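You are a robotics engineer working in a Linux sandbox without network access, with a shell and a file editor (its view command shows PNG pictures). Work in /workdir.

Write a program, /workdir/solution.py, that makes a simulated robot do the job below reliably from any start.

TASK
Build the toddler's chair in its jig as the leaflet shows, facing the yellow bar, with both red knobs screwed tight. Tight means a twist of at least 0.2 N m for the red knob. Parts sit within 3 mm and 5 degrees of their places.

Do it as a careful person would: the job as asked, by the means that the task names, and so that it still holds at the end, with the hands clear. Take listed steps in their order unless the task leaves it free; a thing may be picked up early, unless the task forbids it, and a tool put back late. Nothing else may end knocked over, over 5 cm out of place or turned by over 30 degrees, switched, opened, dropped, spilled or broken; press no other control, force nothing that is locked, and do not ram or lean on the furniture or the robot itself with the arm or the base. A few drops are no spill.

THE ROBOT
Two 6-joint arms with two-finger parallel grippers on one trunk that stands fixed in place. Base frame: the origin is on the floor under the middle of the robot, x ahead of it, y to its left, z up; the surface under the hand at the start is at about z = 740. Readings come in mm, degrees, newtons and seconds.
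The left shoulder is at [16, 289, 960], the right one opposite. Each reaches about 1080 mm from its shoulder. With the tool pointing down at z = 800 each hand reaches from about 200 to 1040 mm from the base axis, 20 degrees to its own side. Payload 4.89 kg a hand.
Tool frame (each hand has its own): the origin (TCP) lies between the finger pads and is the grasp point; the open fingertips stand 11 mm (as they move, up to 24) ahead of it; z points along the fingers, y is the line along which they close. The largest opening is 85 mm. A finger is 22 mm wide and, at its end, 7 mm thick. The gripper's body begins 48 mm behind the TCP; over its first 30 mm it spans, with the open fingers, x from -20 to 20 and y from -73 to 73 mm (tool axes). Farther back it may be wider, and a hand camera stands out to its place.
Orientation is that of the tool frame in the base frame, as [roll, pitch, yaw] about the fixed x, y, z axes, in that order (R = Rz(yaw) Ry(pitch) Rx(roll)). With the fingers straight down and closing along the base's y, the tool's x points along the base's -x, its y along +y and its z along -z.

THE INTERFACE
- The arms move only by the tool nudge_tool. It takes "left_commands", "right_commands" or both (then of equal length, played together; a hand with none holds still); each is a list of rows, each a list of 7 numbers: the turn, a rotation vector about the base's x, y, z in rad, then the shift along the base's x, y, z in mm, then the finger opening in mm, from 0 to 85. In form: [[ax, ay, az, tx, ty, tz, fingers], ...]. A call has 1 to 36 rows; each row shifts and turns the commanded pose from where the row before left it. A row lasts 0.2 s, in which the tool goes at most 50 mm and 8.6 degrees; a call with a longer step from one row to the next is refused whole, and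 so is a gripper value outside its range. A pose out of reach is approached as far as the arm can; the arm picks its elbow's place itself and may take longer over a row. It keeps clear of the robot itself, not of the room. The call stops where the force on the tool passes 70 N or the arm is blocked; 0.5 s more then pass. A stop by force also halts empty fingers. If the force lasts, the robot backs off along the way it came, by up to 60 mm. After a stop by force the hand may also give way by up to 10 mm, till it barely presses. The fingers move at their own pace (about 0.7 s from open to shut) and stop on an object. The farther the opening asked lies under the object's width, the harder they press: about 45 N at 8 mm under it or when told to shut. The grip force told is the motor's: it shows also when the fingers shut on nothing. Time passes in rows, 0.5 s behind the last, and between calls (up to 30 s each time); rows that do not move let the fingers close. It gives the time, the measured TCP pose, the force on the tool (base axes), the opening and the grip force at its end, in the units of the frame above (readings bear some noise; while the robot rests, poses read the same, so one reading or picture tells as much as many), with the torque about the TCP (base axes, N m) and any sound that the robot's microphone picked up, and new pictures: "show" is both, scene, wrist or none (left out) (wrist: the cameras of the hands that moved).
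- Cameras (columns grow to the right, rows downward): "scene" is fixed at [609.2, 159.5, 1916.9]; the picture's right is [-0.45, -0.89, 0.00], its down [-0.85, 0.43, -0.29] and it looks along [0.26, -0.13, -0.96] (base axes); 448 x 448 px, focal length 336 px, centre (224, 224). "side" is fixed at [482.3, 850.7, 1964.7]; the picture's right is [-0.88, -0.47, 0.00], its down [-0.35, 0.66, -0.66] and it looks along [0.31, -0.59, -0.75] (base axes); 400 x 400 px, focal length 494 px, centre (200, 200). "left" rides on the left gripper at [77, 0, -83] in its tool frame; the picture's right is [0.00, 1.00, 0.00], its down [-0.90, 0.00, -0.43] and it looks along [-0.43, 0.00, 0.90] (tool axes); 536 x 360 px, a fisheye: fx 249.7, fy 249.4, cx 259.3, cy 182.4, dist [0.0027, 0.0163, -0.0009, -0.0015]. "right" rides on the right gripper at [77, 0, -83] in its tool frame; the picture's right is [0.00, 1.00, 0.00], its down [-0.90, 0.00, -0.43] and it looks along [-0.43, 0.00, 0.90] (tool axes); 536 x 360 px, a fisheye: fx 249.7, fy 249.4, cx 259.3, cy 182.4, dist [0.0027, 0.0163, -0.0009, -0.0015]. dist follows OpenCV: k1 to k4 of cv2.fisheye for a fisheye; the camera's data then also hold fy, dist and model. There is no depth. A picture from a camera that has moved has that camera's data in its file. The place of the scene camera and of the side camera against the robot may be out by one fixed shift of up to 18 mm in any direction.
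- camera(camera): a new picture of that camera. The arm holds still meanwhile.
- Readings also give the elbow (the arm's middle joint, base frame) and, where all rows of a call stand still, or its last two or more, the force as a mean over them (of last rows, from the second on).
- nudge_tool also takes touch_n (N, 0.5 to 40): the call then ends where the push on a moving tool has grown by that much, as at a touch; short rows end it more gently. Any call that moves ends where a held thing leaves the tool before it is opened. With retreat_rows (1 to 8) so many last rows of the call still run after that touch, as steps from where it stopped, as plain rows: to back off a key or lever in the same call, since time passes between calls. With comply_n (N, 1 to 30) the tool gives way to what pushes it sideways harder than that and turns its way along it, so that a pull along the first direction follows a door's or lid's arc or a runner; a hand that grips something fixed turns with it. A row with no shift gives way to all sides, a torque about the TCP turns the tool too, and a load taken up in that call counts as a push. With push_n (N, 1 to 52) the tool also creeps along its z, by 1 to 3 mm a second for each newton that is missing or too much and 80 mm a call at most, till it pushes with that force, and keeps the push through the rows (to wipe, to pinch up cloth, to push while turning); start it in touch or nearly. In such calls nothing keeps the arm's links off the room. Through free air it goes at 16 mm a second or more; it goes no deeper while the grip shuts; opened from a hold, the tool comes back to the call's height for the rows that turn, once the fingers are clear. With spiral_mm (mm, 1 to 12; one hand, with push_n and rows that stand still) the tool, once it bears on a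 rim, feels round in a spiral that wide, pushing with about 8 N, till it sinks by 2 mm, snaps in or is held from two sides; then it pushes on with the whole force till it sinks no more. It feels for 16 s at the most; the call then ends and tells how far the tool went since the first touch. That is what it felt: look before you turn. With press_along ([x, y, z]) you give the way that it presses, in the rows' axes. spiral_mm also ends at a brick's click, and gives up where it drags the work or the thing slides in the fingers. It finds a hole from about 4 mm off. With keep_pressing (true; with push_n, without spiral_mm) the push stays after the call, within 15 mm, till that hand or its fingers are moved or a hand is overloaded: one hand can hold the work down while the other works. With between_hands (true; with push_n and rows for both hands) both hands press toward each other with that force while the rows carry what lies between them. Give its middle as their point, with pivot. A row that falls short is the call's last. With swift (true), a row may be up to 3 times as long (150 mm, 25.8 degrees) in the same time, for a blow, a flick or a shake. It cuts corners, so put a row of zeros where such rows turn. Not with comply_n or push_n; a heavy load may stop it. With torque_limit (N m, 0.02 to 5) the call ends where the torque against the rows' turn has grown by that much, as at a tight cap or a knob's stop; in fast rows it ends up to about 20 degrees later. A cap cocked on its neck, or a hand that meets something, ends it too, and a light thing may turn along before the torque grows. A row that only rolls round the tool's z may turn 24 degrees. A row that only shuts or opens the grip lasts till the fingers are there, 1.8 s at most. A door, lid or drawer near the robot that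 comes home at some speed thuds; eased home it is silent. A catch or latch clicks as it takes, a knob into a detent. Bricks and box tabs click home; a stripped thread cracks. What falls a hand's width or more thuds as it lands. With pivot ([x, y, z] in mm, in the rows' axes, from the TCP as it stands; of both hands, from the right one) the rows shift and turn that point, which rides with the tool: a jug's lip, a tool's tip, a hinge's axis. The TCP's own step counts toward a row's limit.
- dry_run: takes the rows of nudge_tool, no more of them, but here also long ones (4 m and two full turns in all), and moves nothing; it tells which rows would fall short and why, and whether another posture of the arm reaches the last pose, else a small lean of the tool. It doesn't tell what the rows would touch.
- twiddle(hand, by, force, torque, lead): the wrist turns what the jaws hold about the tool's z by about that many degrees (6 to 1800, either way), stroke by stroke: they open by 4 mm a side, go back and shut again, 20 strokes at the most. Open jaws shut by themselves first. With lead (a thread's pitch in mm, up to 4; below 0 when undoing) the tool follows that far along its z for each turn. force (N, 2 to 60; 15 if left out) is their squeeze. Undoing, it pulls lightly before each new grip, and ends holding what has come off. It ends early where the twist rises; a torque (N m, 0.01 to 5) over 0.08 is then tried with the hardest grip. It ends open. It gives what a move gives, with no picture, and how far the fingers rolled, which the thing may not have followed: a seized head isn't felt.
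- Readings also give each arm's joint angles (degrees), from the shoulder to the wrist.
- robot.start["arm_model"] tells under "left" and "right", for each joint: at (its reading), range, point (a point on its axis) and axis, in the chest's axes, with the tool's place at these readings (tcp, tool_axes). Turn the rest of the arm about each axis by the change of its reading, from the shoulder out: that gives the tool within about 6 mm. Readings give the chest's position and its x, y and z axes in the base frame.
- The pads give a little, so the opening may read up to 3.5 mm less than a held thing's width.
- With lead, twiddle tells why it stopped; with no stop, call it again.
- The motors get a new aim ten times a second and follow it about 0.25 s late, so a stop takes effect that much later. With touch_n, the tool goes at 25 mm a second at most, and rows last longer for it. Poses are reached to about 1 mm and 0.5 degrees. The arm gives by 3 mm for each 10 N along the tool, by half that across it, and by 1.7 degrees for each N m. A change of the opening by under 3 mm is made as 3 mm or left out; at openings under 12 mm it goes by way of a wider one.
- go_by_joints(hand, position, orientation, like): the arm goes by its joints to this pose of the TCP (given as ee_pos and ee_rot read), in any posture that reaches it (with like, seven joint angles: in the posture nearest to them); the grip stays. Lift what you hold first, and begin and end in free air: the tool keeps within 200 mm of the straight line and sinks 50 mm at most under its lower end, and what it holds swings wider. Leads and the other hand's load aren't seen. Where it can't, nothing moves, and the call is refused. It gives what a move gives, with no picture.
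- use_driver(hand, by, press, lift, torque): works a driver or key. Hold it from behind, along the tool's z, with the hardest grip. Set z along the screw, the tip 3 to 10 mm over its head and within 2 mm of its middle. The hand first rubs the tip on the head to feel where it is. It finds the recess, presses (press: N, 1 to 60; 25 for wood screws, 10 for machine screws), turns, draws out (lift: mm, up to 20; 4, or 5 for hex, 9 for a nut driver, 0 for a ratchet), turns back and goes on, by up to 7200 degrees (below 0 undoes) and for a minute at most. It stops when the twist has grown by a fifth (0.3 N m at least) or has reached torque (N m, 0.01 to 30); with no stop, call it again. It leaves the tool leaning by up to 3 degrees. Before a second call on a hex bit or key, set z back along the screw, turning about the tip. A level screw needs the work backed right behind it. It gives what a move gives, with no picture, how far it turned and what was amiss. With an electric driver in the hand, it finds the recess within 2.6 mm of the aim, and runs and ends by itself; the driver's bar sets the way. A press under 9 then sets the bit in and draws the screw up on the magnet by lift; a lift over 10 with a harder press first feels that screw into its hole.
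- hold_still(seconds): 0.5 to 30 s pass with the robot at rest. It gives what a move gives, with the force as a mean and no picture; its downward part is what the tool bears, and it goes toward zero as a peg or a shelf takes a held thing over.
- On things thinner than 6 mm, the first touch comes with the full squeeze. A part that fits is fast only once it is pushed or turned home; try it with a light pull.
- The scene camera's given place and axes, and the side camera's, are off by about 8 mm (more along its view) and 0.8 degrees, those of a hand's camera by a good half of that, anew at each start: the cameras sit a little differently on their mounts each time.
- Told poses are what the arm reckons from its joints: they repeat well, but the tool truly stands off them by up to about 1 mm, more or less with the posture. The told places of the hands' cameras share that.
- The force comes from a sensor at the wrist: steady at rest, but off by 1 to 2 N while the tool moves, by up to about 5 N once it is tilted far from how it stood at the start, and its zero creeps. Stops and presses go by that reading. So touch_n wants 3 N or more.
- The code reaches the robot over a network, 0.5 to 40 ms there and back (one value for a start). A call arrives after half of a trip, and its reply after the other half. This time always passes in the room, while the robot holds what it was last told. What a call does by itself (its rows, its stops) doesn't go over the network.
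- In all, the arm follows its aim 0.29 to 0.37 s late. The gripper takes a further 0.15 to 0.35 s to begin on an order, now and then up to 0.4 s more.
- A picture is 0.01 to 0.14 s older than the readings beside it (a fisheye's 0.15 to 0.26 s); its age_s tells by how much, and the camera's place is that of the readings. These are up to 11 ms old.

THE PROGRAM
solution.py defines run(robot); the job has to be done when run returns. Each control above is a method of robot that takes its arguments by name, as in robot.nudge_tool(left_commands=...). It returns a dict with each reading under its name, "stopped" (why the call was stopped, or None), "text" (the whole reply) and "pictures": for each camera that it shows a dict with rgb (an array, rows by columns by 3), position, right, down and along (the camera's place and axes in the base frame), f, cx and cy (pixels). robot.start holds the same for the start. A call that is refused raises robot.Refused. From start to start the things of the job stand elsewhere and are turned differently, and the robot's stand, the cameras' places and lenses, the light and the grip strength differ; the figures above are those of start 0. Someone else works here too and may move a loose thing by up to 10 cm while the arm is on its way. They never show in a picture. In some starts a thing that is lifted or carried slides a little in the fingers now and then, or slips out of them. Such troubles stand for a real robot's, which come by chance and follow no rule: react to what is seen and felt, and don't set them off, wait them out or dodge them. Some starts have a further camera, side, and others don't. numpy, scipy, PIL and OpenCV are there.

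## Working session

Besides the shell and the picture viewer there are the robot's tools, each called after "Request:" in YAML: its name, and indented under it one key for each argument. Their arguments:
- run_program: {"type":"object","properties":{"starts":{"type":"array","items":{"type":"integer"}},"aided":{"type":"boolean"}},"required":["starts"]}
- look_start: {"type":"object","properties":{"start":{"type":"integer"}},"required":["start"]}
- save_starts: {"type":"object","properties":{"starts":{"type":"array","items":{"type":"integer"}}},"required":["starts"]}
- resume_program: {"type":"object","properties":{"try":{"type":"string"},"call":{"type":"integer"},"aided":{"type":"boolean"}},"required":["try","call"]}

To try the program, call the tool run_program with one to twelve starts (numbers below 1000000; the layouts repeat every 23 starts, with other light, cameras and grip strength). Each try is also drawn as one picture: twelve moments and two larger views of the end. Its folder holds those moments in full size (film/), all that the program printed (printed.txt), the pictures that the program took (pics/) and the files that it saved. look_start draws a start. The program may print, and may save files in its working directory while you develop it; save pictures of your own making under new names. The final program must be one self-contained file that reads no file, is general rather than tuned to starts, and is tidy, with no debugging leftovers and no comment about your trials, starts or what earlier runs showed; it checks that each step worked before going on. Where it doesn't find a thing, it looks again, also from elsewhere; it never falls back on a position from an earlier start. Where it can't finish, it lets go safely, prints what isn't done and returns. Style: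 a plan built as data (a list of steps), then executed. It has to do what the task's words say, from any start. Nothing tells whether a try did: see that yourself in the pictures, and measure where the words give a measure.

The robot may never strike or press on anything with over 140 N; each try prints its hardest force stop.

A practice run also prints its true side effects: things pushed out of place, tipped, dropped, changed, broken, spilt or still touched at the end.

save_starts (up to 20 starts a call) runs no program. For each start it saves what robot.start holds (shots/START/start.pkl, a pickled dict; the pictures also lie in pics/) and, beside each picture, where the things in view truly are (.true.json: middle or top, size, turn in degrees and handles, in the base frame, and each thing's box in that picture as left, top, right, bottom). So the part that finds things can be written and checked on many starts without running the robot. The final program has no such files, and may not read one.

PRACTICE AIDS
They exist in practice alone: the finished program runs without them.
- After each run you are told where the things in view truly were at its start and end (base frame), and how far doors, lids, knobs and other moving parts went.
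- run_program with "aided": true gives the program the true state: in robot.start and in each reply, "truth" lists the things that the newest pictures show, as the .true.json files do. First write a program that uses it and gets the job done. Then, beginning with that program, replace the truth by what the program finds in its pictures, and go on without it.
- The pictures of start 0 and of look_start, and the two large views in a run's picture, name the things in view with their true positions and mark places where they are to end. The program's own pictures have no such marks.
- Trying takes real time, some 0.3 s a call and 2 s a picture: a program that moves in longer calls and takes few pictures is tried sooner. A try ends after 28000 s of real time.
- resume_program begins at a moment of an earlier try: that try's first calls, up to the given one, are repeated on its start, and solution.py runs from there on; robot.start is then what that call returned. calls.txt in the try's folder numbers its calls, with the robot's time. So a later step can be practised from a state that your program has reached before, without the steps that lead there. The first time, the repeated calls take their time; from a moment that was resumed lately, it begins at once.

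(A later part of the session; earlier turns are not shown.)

Request:
run_program:
  starts: [46,47,48,49,50,51,52,53,54,56,58,60]
  aided: true

```text
start 46: the program ran to its end; ended at 1835 s after 813 calls; force stops 0; side effects: none; picture: runs/030_start46/film.png
truly, at the start (base frame, mm): turned chair leg middle [844.0, -168.0, 823.0], turned -90.0 degrees; turned chair leg middle [844.0, -234.0, 823.0], turned -90.0 degrees; turned chair leg middle [844.0, -300.0, 823.0], turned -90.0 degrees; turned chair leg middle [844.0, -366.0, 823.0], turned -90.0 degrees; bored side stretcher middle [659.0, -227.0, 748.0], turned -60.0 degrees; bored side stretcher middle [662.0, -388.0, 748.0], turned -20.0 degrees; notched cross stretcher middle [1027.0, 189.0, 748.0], turned -75.0 degrees; bored chair seat middle [790.0, 290.0, 770.0], turned -90.0 degrees; square back post middle [916.0, -168.0, 852.0], turned -90.0 degrees; square back post middle [916.0, -234.0, 852.0], turned -90.0 degrees; round back spindle middle [916.0, -305.0, 837.0], turned -90.0 degrees; round back spindle middle [916.0, -367.0, 837.0], turned -90.0 degrees; round back spindle middle [916.0, -429.0, 837.0], turned -90.0 degrees; thick top rail middle [944.0, 200.0, 757.0], turned -83.0 degrees; red knob middle [828.0, -443.0, 774.0], turned -89.0 degrees; red knob middle [784.0, -432.0, 774.0], turned -90.0 degrees
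truly, at the end (base frame, mm): turned chair leg middle [870.0, 85.0, 821.0], turned -90.0 degrees; turned chair leg middle [730.0, -85.0, 821.0], turned -91.0 degrees; turned chair leg middle [730.0, 85.0, 821.0], turned -92.0 degrees; turned chair leg middle [870.0, -85.0, 821.0], turned -92.0 degrees; bored side stretcher middle [800.0, 85.0, 804.0], turned 0.0 degrees; bored side stretcher middle [800.0, -85.0, 804.0], turned 0.0 degrees; notched cross stretcher middle [800.0, 0.0, 804.0], turned -90.0 degrees; bored chair seat middle [810.0, 0.0, 888.0], turned -90.0 degrees; square back post middle [901.0, -96.0, 986.0], turned -92.0 degrees; square back post middle [901.0, 96.0, 986.0], turned -92.0 degrees; round back spindle middle [901.0, -48.0, 971.0], turned -74.0 degrees; round back spindle middle [901.0, 0.0, 971.0], turned -75.0 degrees; round back spindle middle [901.0, 48.0, 971.0], turned -90.0 degrees; thick top rail middle [901.0, 0.0, 1063.0], turned -90.0 degrees; red knob middle [901.0, -96.0, 1092.0], turned -112.0 degrees; red knob middle [901.0, 96.0, 1092.0], turned -119.0 degrees
fit a cross: the part slipped out of the fingers
fit a rail: there is no free way
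The chair is built.

start 47: the program ran to its end; ended at 1770 s after 769 calls; force stops 0; side effects: none; picture: runs/030_start47/film.png
truly, at the start (base frame, mm): turned chair leg middle [844.0, -168.0, 823.0], turned -90.0 degrees; turned chair leg middle [844.0, -234.0, 823.0], turned -90.0 degrees; turned chair leg middle [844.0, -300.0, 823.0], turned -90.0 degrees; turned chair leg middle [844.0, -366.0, 823.0], turned -90.0 degrees; bored side stretcher middle [676.0, -239.0, 748.0], turned -94.0 degrees; bored side stretcher middle [774.0, -240.0, 748.0], turned -84.0 degrees; notched cross stretcher middle [1032.0, 314.0, 748.0], turned -91.0 degrees; bored chair seat middle [790.0, 290.0, 770.0], turned -90.0 degrees; square back post middle [916.0, -168.0, 852.0], turned -90.0 degrees; square back post middle [916.0, -234.0, 852.0], turned -90.0 degrees; round back spindle middle [916.0, -305.0, 837.0], turned -90.0 degrees; round back spindle middle [916.0, -367.0, 837.0], turned -90.0 degrees; round back spindle middle [916.0, -429.0, 837.0], turned -90.0 degrees; thick top rail middle [961.0, 232.0, 757.0], turned -102.0 degrees; red knob middle [868.0, -431.0, 774.0], turned -68.0 degrees; red knob middle [820.0, -418.0, 774.0], turned -90.0 degrees
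truly, at the end (base frame, mm): turned chair leg middle [870.0, 85.0, 821.0], turned -91.0 degrees; turned chair leg middle [730.0, -85.0, 821.0], turned -89.0 degrees; turned chair leg middle [730.0, 85.0, 821.0], turned -85.0 degrees; turned chair leg middle [870.0, -85.0, 821.0], turned -89.0 degrees; bored side stretcher middle [800.0, 85.0, 804.0], turned 0.0 degrees; bored side stretcher middle [800.0, -85.0, 804.0], turned 0.0 degrees; notched cross stretcher middle [800.0, 0.0, 804.0], turned -90.0 degrees; bored chair seat middle [810.0, 0.0, 888.0], turned -90.0 degrees; square back post middle [901.0, -96.0, 986.0], turned -92.0 degrees; square back post middle [901.0, 96.0, 986.0], turned -92.0 degrees; round back spindle middle [901.0, -48.0, 971.0], turned -71.0 degrees; round back spindle middle [901.0, 0.0, 971.0], turned -74.0 degrees; round back spindle middle [901.0, 48.0, 971.0], turned -94.0 degrees; thick top rail middle [901.0, 0.0, 1063.0], turned -90.0 degrees; red knob middle [901.0, -96.0, 1092.0], turned -95.0 degrees; red knob middle [901.0, 96.0, 1092.0], turned -120.0 degrees
The chair is built.

start 48: the program ran to its end; ended at 2108 s after 896 calls; force stops 0; side effects: none; picture: runs/030_start48/film.png
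truly, at the start (base frame, mm): turned chair leg middle [844.0, -68.0, 823.0], turned -90.0 degrees; turned chair leg middle [844.0, -134.0, 823.0], turned -90.0 degrees; turned chair leg middle [844.0, -200.0, 823.0], turned -90.0 degrees; turned chair leg middle [844.0, -266.0, 823.0], turned -90.0 degrees; bored side stretcher middle [655.0, -133.0, 748.0], turned 88.0 degrees; bored side stretcher middle [724.0, -185.0, 748.0], turned -92.0 degrees; notched cross stretcher middle [1051.0, 385.0, 748.0], turned -87.0 degrees; bored chair seat middle [790.0, 390.0, 770.0], turned -90.0 degrees; square back post middle [916.0, -68.0, 852.0], turned -90.0 degrees; square back post middle [916.0, -134.0, 852.0], turned -90.0 degrees; round back spindle middle [916.0, -205.0, 837.0], turned -90.0 degrees; round back spindle middle [916.0, -267.0, 837.0], turned -90.0 degrees; round back spindle middle [916.0, -329.0, 837.0], turned -90.0 degrees; thick top rail middle [958.0, 414.0, 757.0], turned -79.0 degrees; red knob middle [860.0, -311.0, 774.0], turned -89.0 degrees; red knob middle [809.0, -333.0, 774.0], turned -94.0 degrees
truly, at the end (base frame, mm): turned chair leg middle [870.0, 185.0, 821.0], turned -82.0 degrees; turned chair leg middle [870.0, 15.0, 821.0], turned -95.0 degrees; turned chair leg middle [730.0, 185.0, 821.0], turned -88.0 degrees; turned chair leg middle [730.0, 15.0, 821.0], turned -102.0 degrees; bored side stretcher middle [800.0, 185.0, 804.0], turned 0.0 degrees; bored side stretcher middle [800.0, 15.0, 804.0], turned 180.0 degrees; notched cross stretcher middle [800.0, 100.0, 804.0], turned 90.0 degrees; bored chair seat middle [810.0, 100.0, 888.0], turned -90.0 degrees; square back post middle [901.0, 196.0, 986.0], turned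 -92.0 degrees; square back post middle [901.0, 4.0, 986.0], turned -92.0 degrees; round back spindle middle [901.0, 52.0, 971.0], turned -75.0 degrees; round back spindle middle [901.0, 100.0, 971.0], turned -75.0 degrees; round back spindle middle [901.0, 148.0, 971.0], turned -90.0 degrees; thick top rail middle [901.0, 100.0, 1063.0], turned -90.0 degrees; red knob middle [901.0, 196.0, 1092.0], turned -108.0 degrees; red knob middle [901.0, 4.0, 1092.0], turned -125.0 degrees
lay out the bars: the part slipped out of the fingers
fit a leg: the part slipped out of the fingers
fit a cross: the cross does not go in
The chair is built.

start 49: the program ran to its end; ended at 1819 s after 795 calls; force stops 0; side effects: none; picture: runs/030_start49/film.png
truly, at the start (base frame, mm): turned chair leg middle [844.0, -118.0, 823.0], turned -90.0 degrees; turned chair leg middle [844.0, -184.0, 823.0], turned -90.0 degrees; turned chair leg middle [844.0, -250.0, 823.0], turned -90.0 degrees; turned chair leg middle [844.0, -316.0, 823.0], turned -90.0 degrees; bored side stretcher middle [645.0, -287.0, 748.0], turned 105.0 degrees; bored side stretcher middle [727.0, -233.0, 748.0], turned -88.0 degrees; notched cross stretcher middle [1040.0, 367.0, 748.0], turned -93.0 degrees; bored chair seat middle [790.0, 340.0, 770.0], turned -90.0 degrees; square back post middle [916.0, -118.0, 852.0], turned -90.0 degrees; square back post middle [916.0, -184.0, 852.0], turned -90.0 degrees; round back spindle middle [916.0, -255.0, 837.0], turned -90.0 degrees; round back spindle middle [916.0, -317.0, 837.0], turned -90.0 degrees; round back spindle middle [916.0, -379.0, 837.0], turned -90.0 degrees; thick top rail middle [948.0, 297.0, 757.0], turned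 -99.0 degrees; red knob middle [844.0, -382.0, 774.0], turned -90.0 degrees; red knob middle [784.0, -382.0, 774.0], turned -90.0 degrees
truly, at the end (base frame, mm): turned chair leg middle [870.0, 135.0, 821.0], turned -91.0 degrees; turned chair leg middle [870.0, -35.0, 821.0], turned -92.0 degrees; turned chair leg middle [730.0, -35.0, 821.0], turned -92.0 degrees; turned chair leg middle [730.0, 135.0, 821.0], turned -96.0 degrees; bored side stretcher middle [800.0, 135.0, 804.0], turned -180.0 degrees; bored side stretcher middle [800.0, -35.0, 804.0], turned 0.0 degrees; notched cross stretcher middle [800.0, 50.0, 804.0], turned -90.0 degrees; bored chair seat middle [810.0, 50.0, 888.0], turned -90.0 degrees; square back post middle [901.0, 146.0, 986.0], turned -92.0 degrees; square back post middle [901.0, -46.0, 986.0], turned -92.0 degrees; round back spindle middle [901.0, 2.0, 971.0], turned -75.0 degrees; round back spindle middle [901.0, 50.0, 971.0], turned -75.0 degrees; round back spindle middle [901.0, 98.0, 971.0], turned -89.0 degrees; thick top rail middle [901.0, 50.0, 1063.0], turned -90.0 degrees; red knob middle [901.0, 146.0, 1092.0], turned -112.0 degrees; red knob middle [901.0, -46.0, 1092.0], turned -119.0 degrees
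lay out the bars: the part slipped out of the fingers
The chair is built.

start 50: the program ran to its end; ended at 1770 s after 770 calls; force stops 0; side effects: none; picture: runs/030_start50/film.png
truly, at the start (base frame, mm): turned chair leg middle [844.0, -118.0, 823.0], turned -90.0 degrees; turned chair leg middle [844.0, -184.0, 823.0], turned -90.0 degrees; turned chair leg middle [844.0, -250.0, 823.0], turned -90.0 degrees; turned chair leg middle [844.0, -316.0, 823.0], turned -90.0 degrees; bored side stretcher middle [646.0, 61.0, 748.0], turned 93.0 degrees; bored side stretcher middle [696.0, -213.0, 748.0], turned -61.0 degrees; notched cross stretcher middle [1031.0, 398.0, 748.0], turned 98.0 degrees; bored chair seat middle [790.0, 340.0, 770.0], turned -90.0 degrees; square back post middle [916.0, -118.0, 852.0], turned -90.0 degrees; square back post middle [916.0, -184.0, 852.0], turned -90.0 degrees; round back spindle middle [916.0, -255.0, 837.0], turned -90.0 degrees; round back spindle middle [916.0, -317.0, 837.0], turned -90.0 degrees; round back spindle middle [916.0, -379.0, 837.0], turned -90.0 degrees; thick top rail middle [1046.0, 18.0, 757.0], turned 173.0 degrees; red knob middle [865.0, -364.0, 774.0], turned -91.0 degrees; red knob middle [807.0, -390.0, 774.0], turned -79.0 degrees
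truly, at the end (base frame, mm): turned chair leg middle [870.0, 135.0, 821.0], turned -90.0 degrees; turned chair leg middle [870.0, -35.0, 821.0], turned -83.0 degrees; turned chair leg middle [730.0, -35.0, 821.0], turned -88.0 degrees; turned chair leg middle [730.0, 135.0, 821.0], turned -90.0 degrees; bored side stretcher middle [800.0, 135.0, 804.0], turned 0.0 degrees; bored side stretcher middle [800.0, -35.0, 804.0], turned 0.0 degrees; notched cross stretcher middle [800.0, 50.0, 804.0], turned 90.0 degrees; bored chair seat middle [810.0, 50.0, 888.0], turned -90.0 degrees; square back post middle [901.0, 146.0, 986.0], turned -92.0 degrees; square back post middle [901.0, -46.0, 986.0], turned -92.0 degrees; round back spindle middle [901.0, 2.0, 971.0], turned -75.0 degrees; round back spindle middle [901.0, 50.0, 971.0], turned -76.0 degrees; round back spindle middle [901.0, 98.0, 971.0], turned -90.0 degrees; thick top rail middle [901.0, 50.0, 1063.0], turned 90.0 degrees; red knob middle [901.0, -46.0, 1092.0], turned -111.0 degrees; red knob middle [901.0, 146.0, 1092.0], turned -92.0 degrees
The chair is built.

start 51: the program ran to its end; ended at 2210 s after 1045 calls; force stops 0; side effects: none; picture: runs/030_start51/film.png
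truly, at the start (base frame, mm): turned chair leg middle [844.0, -118.0, 823.0], turned -90.0 degrees; turned chair leg middle [844.0, -184.0, 823.0], turned -90.0 degrees; turned chair leg middle [844.0, -250.0, 823.0], turned -90.0 degrees; turned chair leg middle [844.0, -316.0, 823.0], turned -90.0 degrees; bored side stretcher middle [647.0, -404.0, 748.0], turned 92.0 degrees; bored side stretcher middle [713.0, -165.0, 748.0], turned -140.0 degrees; notched cross stretcher middle [981.0, 384.0, 748.0], turned -107.0 degrees; bored chair seat middle [790.0, 340.0, 770.0], turned -90.0 degrees; square back post middle [916.0, -118.0, 852.0], turned -90.0 degrees; square back post middle [916.0, -184.0, 852.0], turned -90.0 degrees; round back spindle middle [916.0, -255.0, 837.0], turned -90.0 degrees; round back spindle middle [916.0, -317.0, 837.0], turned -90.0 degrees; round back spindle middle [916.0, -379.0, 837.0], turned -90.0 degrees; thick top rail middle [919.0, 180.0, 757.0], turned 171.0 degrees; red knob middle [827.0, -386.0, 774.0], turned -94.0 degrees; red knob middle [874.0, -365.0, 774.0], turned -93.0 degrees
truly, at the end (base frame, mm): turned chair leg middle [870.0, 135.0, 821.0], turned -81.0 degrees; turned chair leg middle [870.0, -35.0, 821.0], turned -85.0 degrees; turned chair leg middle [730.0, -35.0, 821.0], turned -80.0 degrees; turned chair leg middle [730.0, 135.0, 821.0], turned -102.0 degrees; bored side stretcher middle [800.0, -35.0, 804.0], turned -180.0 degrees; bored side stretcher middle [800.0, 135.0, 804.0], turned -180.0 degrees; notched cross stretcher middle [800.0, 50.0, 804.0], turned -90.0 degrees; bored chair seat middle [810.0, 50.0, 888.0], turned -90.0 degrees; square back post middle [901.0, 146.0,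 986.0], turned -92.0 degrees; square back post middle [901.0, -46.0, 986.0], turned -92.0 degrees; round back spindle middle [901.0, 2.0, 971.0], turned -72.0 degrees; round back spindle middle [901.0, 50.0, 971.0], turned -75.0 degrees; round back spindle middle [901.0, 98.0, 971.0], turned -89.0 degrees; thick top rail middle [901.0, 50.0, 1063.0], turned 90.0 degrees; red knob middle [901.0, 146.0, 1092.0], turned -102.0 degrees; red knob middle [901.0, -46.0, 1092.0], turned -129.0 degrees
fit a side: the fingers met something on their way
tighten a knob: the knob does not get tight
The chair is built.

start 52: the program ran to its end; ended at 1652 s after 730 calls; force stops 0; side effects: none; picture: runs/030_start52/film.png
truly, at the start (base frame, mm): turned chair leg middle [844.0, -18.0, 823.0], turned -90.0 degrees; turned chair leg middle [844.0, -84.0, 823.0], turned -90.0 degrees; turned chair leg middle [844.0, -150.0, 823.0], turned -90.0 degrees; turned chair leg middle [844.0, -216.0, 823.0], turned -90.0 degrees; bored side stretcher middle [714.0, -295.0, 748.0], turned -40.0 degrees; bored side stretcher middle [669.0, -85.0, 748.0], turned -178.0 degrees; notched cross stretcher middle [941.0, 419.0, 748.0], turned 96.0 degrees; bored chair seat middle [790.0, 440.0, 770.0], turned -90.0 degrees; square back post middle [916.0, -18.0, 852.0], turned -90.0 degrees; square back post middle [916.0, -84.0, 852.0], turned -90.0 degrees; round back spindle middle [916.0, -155.0, 837.0], turned -90.0 degrees; round back spindle middle [916.0, -217.0, 837.0], turned -90.0 degrees; round back spindle middle [916.0, -279.0, 837.0], turned -90.0 degrees; thick top rail middle [1051.0, 69.0, 757.0], turned 144.0 degrees; red knob middle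 [869.0, -268.0, 774.0], turned -79.0 degrees; red knob middle [797.0, -296.0, 774.0], turned -88.0 degrees
truly, at the end (base frame, mm): turned chair leg middle [870.0, 235.0, 821.0], turned -90.0 degrees; turned chair leg middle [870.0, 65.0, 821.0], turned -90.0 degrees; turned chair leg middle [730.0, 235.0, 821.0], turned -90.0 degrees; turned chair leg middle [730.0, 65.0, 821.0], turned -94.0 degrees; bored side stretcher middle [800.0, 65.0, 804.0], turned 0.0 degrees; bored side stretcher middle [800.0, 235.0, 804.0], turned 180.0 degrees; notched cross stretcher middle [800.0, 150.0, 804.0], turned 90.0 degrees; bored chair seat middle [810.0, 150.0, 888.0], turned -90.0 degrees; square back post middle [901.0, 54.0, 986.0], turned -92.0 degrees; square back post middle [901.0, 246.0, 986.0], turned -92.0 degrees; round back spindle middle [901.0, 102.0, 971.0], turned -79.0 degrees; round back spindle middle [901.0, 150.0, 971.0], turned -78.0 degrees; round back spindle middle [901.0, 198.0, 971.0], turned -78.0 degrees; thick top rail middle [901.0, 150.0, 1063.0], turned 90.0 degrees; red knob middle [901.0, 54.0, 1092.0], turned -101.0 degrees; red knob middle [901.0, 246.0, 1092.0], turned -112.0 degrees
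The chair is built.

start 53: the program ran to its end; ended at 1814 s after 777 calls; force stops 0; side effects: none; picture: runs/030_start53/film.png
truly, at the start (base frame, mm): turned chair leg middle [844.0, -118.0, 823.0], turned -90.0 degrees; turned chair leg middle [844.0, -184.0, 823.0], turned -90.0 degrees; turned chair leg middle [844.0, -250.0, 823.0], turned -90.0 degrees; turned chair leg middle [844.0, -316.0, 823.0], turned -90.0 degrees; bored side stretcher middle [667.0, -120.0, 748.0], turned 114.0 degrees; bored side stretcher middle [682.0, -481.0, 748.0], turned 147.0 degrees; notched cross stretcher middle [1024.0, 404.0, 748.0], turned 103.0 degrees; bored chair seat middle [790.0, 340.0, 770.0], turned -90.0 degrees; square back post middle [916.0, -118.0, 852.0], turned -90.0 degrees; square back post middle [916.0, -184.0, 852.0], turned -90.0 degrees; round back spindle middle [916.0, -255.0, 837.0], turned -90.0 degrees; round back spindle middle [916.0, -317.0, 837.0], turned -90.0 degrees; round back spindle middle [916.0, -379.0, 837.0], turned -90.0 degrees; thick top rail middle [935.0, 312.0, 757.0], turned -91.0 degrees; red knob middle [844.0, -382.0, 774.0], turned -90.0 degrees; red knob middle [798.0, -390.0, 774.0], turned -94.0 degrees
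truly, at the end (base frame, mm): turned chair leg middle [870.0, 135.0, 821.0], turned -91.0 degrees; turned chair leg middle [870.0, -35.0, 821.0], turned -92.0 degrees; turned chair leg middle [730.0, -35.0, 821.0], turned -91.0 degrees; turned chair leg middle [730.0, 135.0, 821.0], turned -83.0 degrees; bored side stretcher middle [800.0, 135.0, 804.0], turned 180.0 degrees; bored side stretcher middle [800.0, -35.0, 804.0], turned -180.0 degrees; notched cross stretcher middle [800.0, 50.0, 804.0], turned 90.0 degrees; bored chair seat middle [810.0, 50.0, 888.0], turned -90.0 degrees; square back post middle [901.0, 146.0, 986.0], turned -92.0 degrees; square back post middle [901.0, -46.0, 986.0], turned -92.0 degrees; round back spindle middle [901.0, 2.0, 971.0], turned -75.0 degrees; round back spindle middle [901.0, 50.0, 971.0], turned -75.0 degrees; round back spindle middle [901.0, 98.0, 971.0], turned -90.0 degrees; thick top rail middle [901.0, 50.0, 1063.0], turned -90.0 degrees; red knob middle [901.0, -46.0, 1092.0], turned -119.0 degrees; red knob middle [901.0, 146.0, 1092.0], turned -105.0 degrees
fit a cross: the fingers missed the cross
The chair is built.

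start 54: the program ran to its end; ended at 1663 s after 741 calls; force stops 0; side effects: none; picture: runs/030_start54/film.png
truly, at the start (base frame, mm): turned chair leg middle [844.0, -118.0, 823.0], turned -90.0 degrees; turned chair leg middle [844.0, -184.0, 823.0], turned -90.0 degrees; turned chair leg middle [844.0, -250.0, 823.0], turned -90.0 degrees; turned chair leg middle [844.0, -316.0, 823.0], turned -90.0 degrees; bored side stretcher middle [685.0, -321.0, 748.0], turned -95.0 degrees; bored side stretcher middle [689.0, -139.0, 748.0], turned -43.0 degrees; notched cross stretcher middle [1001.0, 429.0, 748.0], turned -109.0 degrees; bored chair seat middle [790.0, 340.0, 770.0], turned -90.0 degrees; square back post middle [916.0, -118.0, 852.0], turned -90.0 degrees; square back post middle [916.0, -184.0, 852.0], turned -90.0 degrees; round back spindle middle [916.0, -255.0, 837.0], turned -90.0 degrees; round back spindle middle [916.0, -317.0, 837.0], turned -90.0 degrees; round back spindle middle [916.0, -379.0, 837.0], turned -90.0 degrees; thick top rail middle [1061.0, 66.0, 757.0], turned 146.0 degrees; red knob middle [844.0, -382.0, 774.0], turned -90.0 degrees; red knob middle [798.0, -392.0, 774.0], turned -85.0 degrees
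truly, at the end (base frame, mm): turned chair leg middle [870.0, 135.0, 821.0], turned -95.0 degrees; turned chair leg middle [870.0, -35.0, 821.0], turned -94.0 degrees; turned chair leg middle [730.0, -35.0, 821.0], turned -92.0 degrees; turned chair leg middle [730.0, 135.0, 821.0], turned -89.0 degrees; bored side stretcher middle [800.0, -35.0, 804.0], turned 180.0 degrees; bored side stretcher middle [800.0, 135.0, 804.0], turned 0.0 degrees; notched cross stretcher middle [800.0, 50.0, 804.0], turned -90.0 degrees; bored chair seat middle [810.0, 50.0, 888.0], turned -90.0 degrees; square back post middle [901.0, 146.0, 986.0], turned -92.0 degrees; square back post middle [901.0, -46.0, 986.0], turned -92.0 degrees; round back spindle middle [901.0, 2.0, 971.0], turned -74.0 degrees; round back spindle middle [901.0, 50.0, 971.0], turned -74.0 degrees; round back spindle middle [901.0, 98.0, 971.0], turned -89.0 degrees; thick top rail middle [901.0, 50.0, 1063.0], turned 90.0 degrees; red knob middle [901.0, -46.0, 1092.0], turned -114.0 degrees; red knob middle [901.0, 146.0, 1092.0], turned -95.0 degrees
The chair is built.

start 56: the program ran to its end; ended at 1297 s after 474 calls; force stops 0; side effects: chair cross on the floor; picture: runs/030_start56/film.png
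truly, at the start (base frame, mm): turned chair leg middle [844.0, -168.0, 823.0], turned -90.0 degrees; turned chair leg middle [844.0, -234.0, 823.0], turned -90.0 degrees; turned chair leg middle [844.0, -300.0, 823.0], turned -90.0 degrees; turned chair leg middle [844.0, -366.0, 823.0], turned -90.0 degrees; bored side stretcher middle [646.0, -105.0, 748.0], turned 78.0 degrees; bored side stretcher middle [1031.0, -370.0, 748.0], turned -117.0 degrees; notched cross stretcher middle [1006.0, 237.0, 748.0], turned -90.0 degrees; bored chair seat middle [790.0, 290.0, 770.0], turned -90.0 degrees; square back post middle [916.0, -168.0, 852.0], turned -90.0 degrees; square back post middle [916.0, -234.0, 852.0], turned -90.0 degrees; round back spindle middle [916.0, -305.0, 837.0], turned -90.0 degrees; round back spindle middle [916.0, -367.0, 837.0], turned -90.0 degrees; round back spindle middle [916.0, -429.0, 837.0], turned -90.0 degrees; thick top rail middle [945.0, 340.0, 757.0], turned -97.0 degrees; red knob middle [850.0, -417.0, 774.0], turned -86.0 degrees; red knob middle [802.0, -441.0, 774.0], turned -86.0 degrees
truly, at the end (base frame, mm): turned chair leg middle [870.0, 85.0, 821.0], turned -89.0 degrees; turned chair leg middle [730.0, -85.0, 821.0], turned -86.0 degrees; turned chair leg middle [730.0, 85.0, 821.0], turned -95.0 degrees; turned chair leg middle [870.0, -85.0, 821.0], turned -95.0 degrees; bored side stretcher middle [800.0, 85.0, 804.0], turned 0.0 degrees; bored side stretcher middle [799.0, -85.0, 804.0], turned -180.0 degrees; notched cross stretcher middle [473.0, -452.0, 12.0], turned 152.0 degrees; bored chair seat middle [790.0, 290.0, 770.0], turned -90.0 degrees; square back post middle [916.0, -168.0, 852.0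], turned -90.0 degrees; square back post middle [916.0, -234.0, 852.0], turned -90.0 degrees; round back spindle middle [916.0, -305.0, 837.0], turned -90.0 degrees; round back spindle middle [916.0, -367.0, 837.0], turned -90.0 degrees; round back spindle middle [916.0, -429.0, 837.0], turned -90.0 degrees; thick top rail middle [609.0, -351.0, 757.0], turned -90.0 degrees; red knob middle [850.0, -417.0, 774.0], turned -86.0 degrees; red knob middle [802.0, -441.0, 774.0], turned -86.0 degrees
fit a cross: the part slipped out of the fingers
fit a cross: no cross can be had
fit a cross: no cross can be had
fit a cross: no cross can be had
fit a cross: no cross can be had
fit a cross: no cross can be had
Not done: fitting a cross, fitting a seat, fitting a spindle, fitting a spindle, fitting a spindle, fitting a post, fitting a post, fitting a rail, fitting a knob, fitting a knob, tightening a knob, tightening a knob

start 58: the program ran to its end; ended at 1789 s after 782 calls; force stops 0; side effects: none; picture: runs/030_start58/film.png
truly, at the start (base frame, mm): turned chair leg middle [844.0, -118.0, 823.0], turned -90.0 degrees; turned chair leg middle [844.0, -184.0, 823.0], turned -90.0 degrees; turned chair leg middle [844.0, -250.0, 823.0], turned -90.0 degrees; turned chair leg middle [844.0, -316.0, 823.0], turned -90.0 degrees; bored side stretcher middle [650.0, -195.0, 748.0], turned -79.0 degrees; bored side stretcher middle [1038.0, -142.0, 748.0], turned 179.0 degrees; notched cross stretcher middle [935.0, 439.0, 748.0], turned -88.0 degrees; bored chair seat middle [790.0, 340.0, 770.0], turned -90.0 degrees; square back post middle [916.0, -118.0, 852.0], turned -90.0 degrees; square back post middle [916.0, -184.0, 852.0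], turned -90.0 degrees; round back spindle middle [916.0, -255.0, 837.0], turned -90.0 degrees; round back spindle middle [916.0, -317.0, 837.0], turned -90.0 degrees; round back spindle middle [916.0, -379.0, 837.0], turned -90.0 degrees; thick top rail middle [1048.0, 51.0, 757.0], turned -104.0 degrees; red knob middle [854.0, -370.0, 774.0], turned -88.0 degrees; red knob middle [791.0, -396.0, 774.0], turned -83.0 degrees
truly, at the end (base frame, mm): turned chair leg middle [870.0, 135.0, 821.0], turned -88.0 degrees; turned chair leg middle [870.0, -35.0, 821.0], turned -82.0 degrees; turned chair leg middle [730.0, -35.0, 821.0], turned -88.0 degrees; turned chair leg middle [730.0, 135.0, 821.0], turned -82.0 degrees; bored side stretcher middle [800.0, 135.0, 804.0], turned 0.0 degrees; bored side stretcher middle [800.0, -35.0, 804.0], turned 180.0 degrees; notched cross stretcher middle [800.0, 50.0, 804.0], turned -90.0 degrees; bored chair seat middle [810.0, 50.0, 888.0], turned -90.0 degrees; square back post middle [901.0, -46.0, 986.0], turned -92.0 degrees; square back post middle [901.0, 146.0, 986.0], turned -92.0 degrees; round back spindle middle [901.0, 2.0, 971.0], turned -75.0 degrees; round back spindle middle [901.0, 50.0, 971.0], turned -74.0 degrees; round back spindle middle [901.0, 98.0, 971.0], turned -90.0 degrees; thick top rail middle [901.0, 50.0, 1063.0], turned -90.0 degrees; red knob middle [901.0, -46.0, 1092.0], turned -124.0 degrees; red knob middle [901.0, 146.0, 1092.0], turned -102.0 degrees
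solution.py:2229: UserWarning: Gimbal lock detected. Setting third angle to zero since it is not possible to uniquely determine all angles.
  if before: before(self, *a, **k)
The chair is built.

start 60: the program ran to its end; ended at 1822 s after 795 calls; force stops 0; side effects: none; picture: runs/030_start60/film.png
truly, at the start (base frame, mm): turned chair leg middle [844.0, -218.0, 823.0], turned -90.0 degrees; turned chair leg middle [844.0, -284.0, 823.0], turned -90.0 degrees; turned chair leg middle [844.0, -350.0, 823.0], turned -90.0 degrees; turned chair leg middle [844.0, -416.0, 823.0], turned -90.0 degrees; bored side stretcher middle [705.0, -453.0, 748.0], turned -155.0 degrees; bored side stretcher middle [1021.0, -192.0, 748.0], turned 92.0 degrees; notched cross stretcher middle [1039.0, -21.0, 748.0], turned -158.0 degrees; bored chair seat middle [790.0, 240.0, 770.0], turned -90.0 degrees; square back post middle [916.0, -218.0, 852.0], turned -90.0 degrees; square back post middle [916.0, -284.0, 852.0], turned -90.0 degrees; round back spindle middle [916.0, -355.0, 837.0], turned -90.0 degrees; round back spindle middle [916.0, -417.0, 837.0], turned -90.0 degrees; round back spindle middle [916.0, -479.0, 837.0], turned -90.0 degrees; thick top rail middle [975.0, 259.0, 757.0], turned -88.0 degrees; red knob middle [874.0, -483.0, 774.0], turned -91.0 degrees; red knob middle [827.0, -479.0, 774.0], turned -77.0 degrees
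truly, at the end (base frame, mm): turned chair leg middle [730.0, -135.0, 821.0], turned -102.0 degrees; turned chair leg middle [730.0, 35.0, 821.0], turned -89.0 degrees; turned chair leg middle [870.0, -135.0, 821.0], turned -107.0 degrees; turned chair leg middle [870.0, 35.0, 821.0], turned -93.0 degrees; bored side stretcher middle [800.0, 35.0, 804.0], turned -180.0 degrees; bored side stretcher middle [800.0, -135.0, 804.0], turned 0.0 degrees; notched cross stretcher middle [800.0, -50.0, 804.0], turned -90.0 degrees; bored chair seat middle [810.0, -50.0, 888.0], turned -90.0 degrees; square back post middle [901.0, -146.0, 986.0], turned -92.0 degrees; square back post middle [901.0, 46.0, 986.0], turned -92.0 degrees; round back spindle middle [901.0, -98.0, 971.0], turned -75.0 degrees; round back spindle middle [901.0, -50.0, 971.0], turned -75.0 degrees; round back spindle middle [901.0, -2.0, 971.0], turned -90.0 degrees; thick top rail middle [901.0, -50.0, 1063.0], turned -90.0 degrees; red knob middle [901.0, -146.0, 1092.0], turned -121.0 degrees; red knob middle [901.0, 46.0, 1092.0], turned -102.0 degrees
The chair is built.
```

```bash
cd /workdir; cat lg.sh; cat dr.sh; grep -n -B32 -A3 "MISHAP" runs/030_start56/log.txt | head -60 | cut -c1-260
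```

```text
#!/bin/bash
# lg.sh run_dir pattern before after
grep -n -m${5:-1} -B$3 -A$4 -- "$2" runs/$1/log.txt | sed -E "s/cams.*//; s/offs.*//; s/ +/ /g; s/\[ /[/g; s/ \]/]/g; s/^[0-9]+[-:] ?//; s/\{'touch_n': ([0-9.]+)\}/t\1/; s/; the comm.*//" | cut -c1-${W:-165}
#!/bin/bash
for d in runs/$1_start${2:-*}; do echo "== $d" | cut -c12-; grep -E "^DROP|INSPECTED|^MISHAP|HANDOVER|skewed" $d/log.txt | grep -v "the part slipped" | sed -E 's/\.[0-9]*//g; s/ +/ /g; s/\[ /[/g; s/ \]/]/g; s/ rpy\[[^]]*\]//g; s/INSPECTED (\w+) (\w+) \[[^]]*\]/I \1 \2/; s/ score.*//; s/jig \[[0-9]+/jy[/; s/MISHAP/M/;s/ True//' | uniq | head -${N:-14} | tr '\n' ';'; echo; done
292-    #219 550s r 7  [775.4 -82.8 935.6] rpy[179.7   0.  179.6] dev [-0.2  0.9 -0. ] [ 0.3  -0.   -0.31] F [-0.4, 0.4, -0.6] T [-0.04, -0.05, 0.0] g 36.0  
293-    #220 557s l 24  [776.   48.6 970.9] rpy[179.4 -59.7 -79.7] dev [-0.2 -0.4 -0.6] [ 0.24  0.35 -0.22] F [-3.9, 1.7, -3.0] T [-0.52, -0.3, 0.41] g 85.3  
294-  watching
295-    look0222 ('left', 'right')
296-  gauge side 0.93 vs home [ -0.4   1.5 113.7] rpy[ 0.6 -0.1 -0.8] hold [-24.1   0.5  26.3] rpy[-179.7    0.1 -179.6]
297-    #223 561s r 3  [776.3 -84.4 936.4] rpy[-179.6   -0.1 -179.8] dev [ 0.4 -0.   0.3] [-0.07 -0.03 -0.15] F [-0.2, 0.2, -0.9] T [-0.01, -0.02, 0.0] g 36.0  
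298-    #224 562s r 3  [775.3 -84.2 927.1] rpy[-179.7   -0.1 -179.8] dev [-0.6  0.2 -0. ] [ 0.03 -0.03 -0.15] F [0.1, 0.2, -0.3] T [-0.02, 0.04, 0.02] g 36.0  
299-    #226 575s r 54 {'touch_n': 5} [776.  -84.9 821.9] rpy[-179.7   -0.2 -179.8] dev [ 0.1 -0.5  1.3] [ 0.03  0.07 -0.15] F [0.6, 0.7, 0.8] T [-0.05, 0.08, 0.0] g 36.0 stopped in row 18 (right hand): the force on the tool changed by as much as was asked; th
300-    look0228 ('left', 'right')
301-  gauge side 0.95 vs home [ 0.  -0.5 -0.1] rpy[-0.6  0.2 -0.2] hold [-24.1   0.4  26.4] rpy[ 179.7   -0.1 -179.6]
302-  insert True
303-    #229 579s r 1  [776.  -84.9 821.9] rpy[-179.7   -0.2 -179.8] dev [0. 0. 0.] [0. 0. 0.] F [0.2, 0.2, 0.2] T [-0.01, 0.02, 0.01] g 52.4  
304-    #230 581s r 6  [776.1 -84.4 881.4] rpy[-179.7   -0.2 -179.8] dev [-0.1  0.2 -0.5] [0. 0. 0.] F [0.4, 0.0, -0.1] T [0.0, 0.05, -0.01] g 52.4  
305-    look0232 ('left', 'right')
306-  is_at True 0.97/306 [-0.  -0.4  0.1] rpy[-1.1  0.1  0.2]
307-STEP fit a cross call 232 real 834 cpu 127 cams ['[ 3.9 -0.4  1.3] rpy[ 0.   0.5 -0.2]', '[-2.  -1.2 -1.6] rpy[ 0.4 -0.   0.1]']
308-  take cross left plain  score 6.3 [610.5  96.3 740. ] rpy[ 0.   0.  89.4] way [-0. -0.  1.] goal [799.7   1.2 796. ] rpy[ 0.   0.  89.9]
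309-    #233 583s r 4  [775.9 -84.5 921.9] rpy[-179.7   -0.2 -179.8] dev [-0.2 -0.1  0.5] [0. 0. 0.] F [0.3, -0.1, -0.5] T [0.03, 0.04, -0.01] g 52.4  
310-    #234 588s r 19  [ 559.4 -480.  1119.6] rpy[-179.8   10.3 -179.8] dev [-0.6  0.  -0.4] [-0.2  -0.3   0.16] F [0.6, 0.4, -0.5] T [0.0, 0.08, -0.03] g 52.4  
311-    #235 589s r 1  [ 559.4 -480.  1119.6] rpy[-179.8   10.3 -179.8] dev [0. 0. 0.] [0. 0. 0.] F [0.6, 0.0, -0.5] T [0.04, 0.07, -0.03] g 85.3  
312-    #236 591s l 1  [776.   48.7 970.9] rpy[179.4 -59.7 -79.7] dev [0.  0.1 0. ] [0. 0. 0.] F [-3.4, 1.7, -2.9] T [-0.48, -0.25, 0.35] g 40.5  
313-    #237 594s l 14  [610.6  96.2 906.9] rpy[-179.9   -0.1  -90.7] dev [ 0.1 -0.1  0.2] [-0.1  -0.1  -0.11] F [0.7, 0.6, 0.1] T [-0.05, 0.12, 0.02] g 40.5  
314-    look0238 ('left',)
315-  sight cross 0.99 [-1.   0.7  0. ] true [610.0, 96.0, 748.0] tilt 0 err [-1.  1.  0.] lean 0
316-    #239 600s l 21 {'touch_n': 7} [608.2  96.2 827. ] rpy[-179.9   -0.1  -90.2] dev [-1.3 -0.9  0.3] [-0.1 -0.1  0.3] F [0.6, 0.3, 0.4] T [-0.03, 0.1, 0.03] g 40.5  
317-    look0240 ('left',)
318-  sight cross 0.99 [0.2 0.2 0. ] true [610.0, 96.0, 748.0] tilt 0 err [-0.  1.  0.] lean 0
319-    #241 602s l 3  [609.   97.1 806.9] rpy[-179.9   -0.1  -90.2] dev [-0.6 -0.1  0.2] [-0.1  -0.1   0.39] F [0.5, 0.9, 0.2] T [-0.12, 0.09, 0.04] g 40.5  
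320-    #242 605s l 11 {'touch_n': 7} [609.6  97.1 765.9] rpy[-179.9    0.   -90.7] dev [-0.  -0.1 -0.8] [-0.   -0.1  -0.11] F [-0.1, 0.6, 0.2] T [-0.07, 0.0, 0.0] g 40.5  
321-    #243 607s l 1  [609.6  97.1 766. ] rpy[-179.9    0.   -90.7] dev [-0.  -0.1 -0.7] [-0.   -0.1  -0.11] F [-0.3, 0.6, 0.3] T [-0.04, -0.03, 0.01] g 24.1  
322-    #244 609s l 7  [609.6  97.  815.5] rpy[-180.     0.   -90.7] dev [-0.  -0.2 -1.2] [-0.   -0.   -0.11] F [0.5, 0.6, -1.0] T [-0.07, 0.08, -0.03] g 24.1  
323-    #245 612s l 9  [629.9   1.3 893.1] rpy[-179.9    0.1  -90.2] dev [0.2 0.1 0.4] [ 0.1  -0.1  -0.11] F [0.3, 1.1, -1.0] T [-0.15, 0.08, 0.02] g 24.1  
324:MISHAP the part slipped out of the fingers
325-STEP clear the hands call 245 real 860 cpu 130 cams ['[ 3.9 -0.4  1.3] rpy[ 0.   0.5 -0.2]', '[-2.  -1.2 -1.6] rpy[ 0.4 -0.   0.1]']
326-    #247 622s l 20  [ 560.3  480.6 1119.9] rpy[ 179.9   10.1 -179.8] dev [ 0.3  0.6 -0.1] [ 0.1  -0.1   0.22] F [1.1, 0.6, -0.5] T [-0.04, 0.15, 0.01] g 0.0  
327-    #248 623s l 1  [ 560.3  480.7 1119.8] rpy[179.9  10.  179.9] dev [ 0.   0.1 -0.1] [-0.   0.1 -0.3] F [0.9, 0.1, -0.6] T [0.01, 0.12, 0.0] g 85.3  
--
373-    look0278 ('left',)
374-    #279 702s l 12  [ 760.1   36.8 1071.2] rpy[ 179.9   20.  -144.9] dev [-0.2 -0.1  0.1] [0.08 0.05 0.13] F [1.2, 0.8, -0.8] T [-0.05, 0.13, 0.01] g 85.3  
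375-    look0280 ('left',)
376-    #281 706s l 19  [ 559.9  479.8 1119.6] rpy[-179.8   10.3 -179.9] dev [-0.1 -0.2 -0.4] [-0.2  -0.3   0.06] F [0.9, 0.4, -0.5] T [-0.03, 0.11, -0.03] g 85.3  
377-    #282 709s r 9  [ 694.2 -352.7 1134.1] rpy[180.    5.2 179.8] dev [-0.1  0.6 -0.1] [-0.  -0.2 -0.2] F [0.1, -0.3, -0.2] T [0.07, -0.01, 0.0] g 85.3  
378-    look0283 ('right',)
379-    #284 713s r 15  [ 877.8 -411.6 1066.8] rpy[ 179.9   24.9 -115.1] dev [ 0.4 -0.3 -0.5] [-0.05  0.12 -0.06] F [-1.0, -0.1, 0.3] T [0.01, -0.14, -0.05] g 85.3  
380-    look0285 ('right',)
381-    #286 716s r 13  [ 855.2 -111.4 1098.6] rpy[ 179.9   10.2 -139.6] dev [-0.6 -0.5 -0.2] [ 0.2  -0.09  0.42] F [-0.2, -0.6, -0.5] T [0.11, -0.04, 0.01] g 85.3  
382-    look0287 ('right',)
383-    #288 719s r 10  [ 672.     2.1 1063.9] rpy[ 179.9   24.5 -165.1] dev [-0.3 -0.3  0.4] [-0.04  0.51 -0.06] F [-0.1, 0.2, -0.7] T [0.04, -0.09, -0.02] g 85.3  
384-    look0289 ('right',)
385-    #290 722s r 12  [ 779.3  -58.7 1054.7] rpy[-179.9   20.2  145. ] dev [ 0.7  0.6 -0.5] [-0.19 -0.11 -0.03] F [0.1, 0.5, -0.3] T [-0.04, -0.04, -0.04] g 85.3  
386-    look0291 ('right',)
387-    #292 726s r 18  [ 559.5 -479.8 1120.3] rpy[179.9  10.  179.9] dev [-0.5  0.2  0.3] [ 0.1  -0.   -0.08] F [0.3, 0.1, 0.1] T [0.03, 0.05, 0.0] g 85.3  
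388-  confirm leaflet True 0.91/1745 [1073.8  364.5  740. ] rpy[ 0.   0.  -1.1]
389-  confirm seat True 0.94/1499 [790.5 291.9 762. ] rpy[ 0.   0.  -0.1]
390-  confirm post True 0.90/563 [ 916.7 -167.8  747. ] rpy[0.  0.  0.2]
391-  confirm post True 0.89/457 [ 916.1 -233.5  747. ] rpy[ 0.   0.  -3.6]
392-  confirm spindle True 0.95/559 [ 916.  -304.9  747. ] rpy[ 0.  0. -0.]
393-  confirm spindle True 0.94/542 [ 915.8 -366.7  747. ] rpy[ 0.  0. -0.]
394-  confirm spindle True 0.97/465 [ 915.6 -428.5  747. ] rpy[ 0.  0. -0.]
395-  confirm rail True 0.86/477 [ 608.3 -349.9  740. ] rpy[ 0.   0.  89.7]
```

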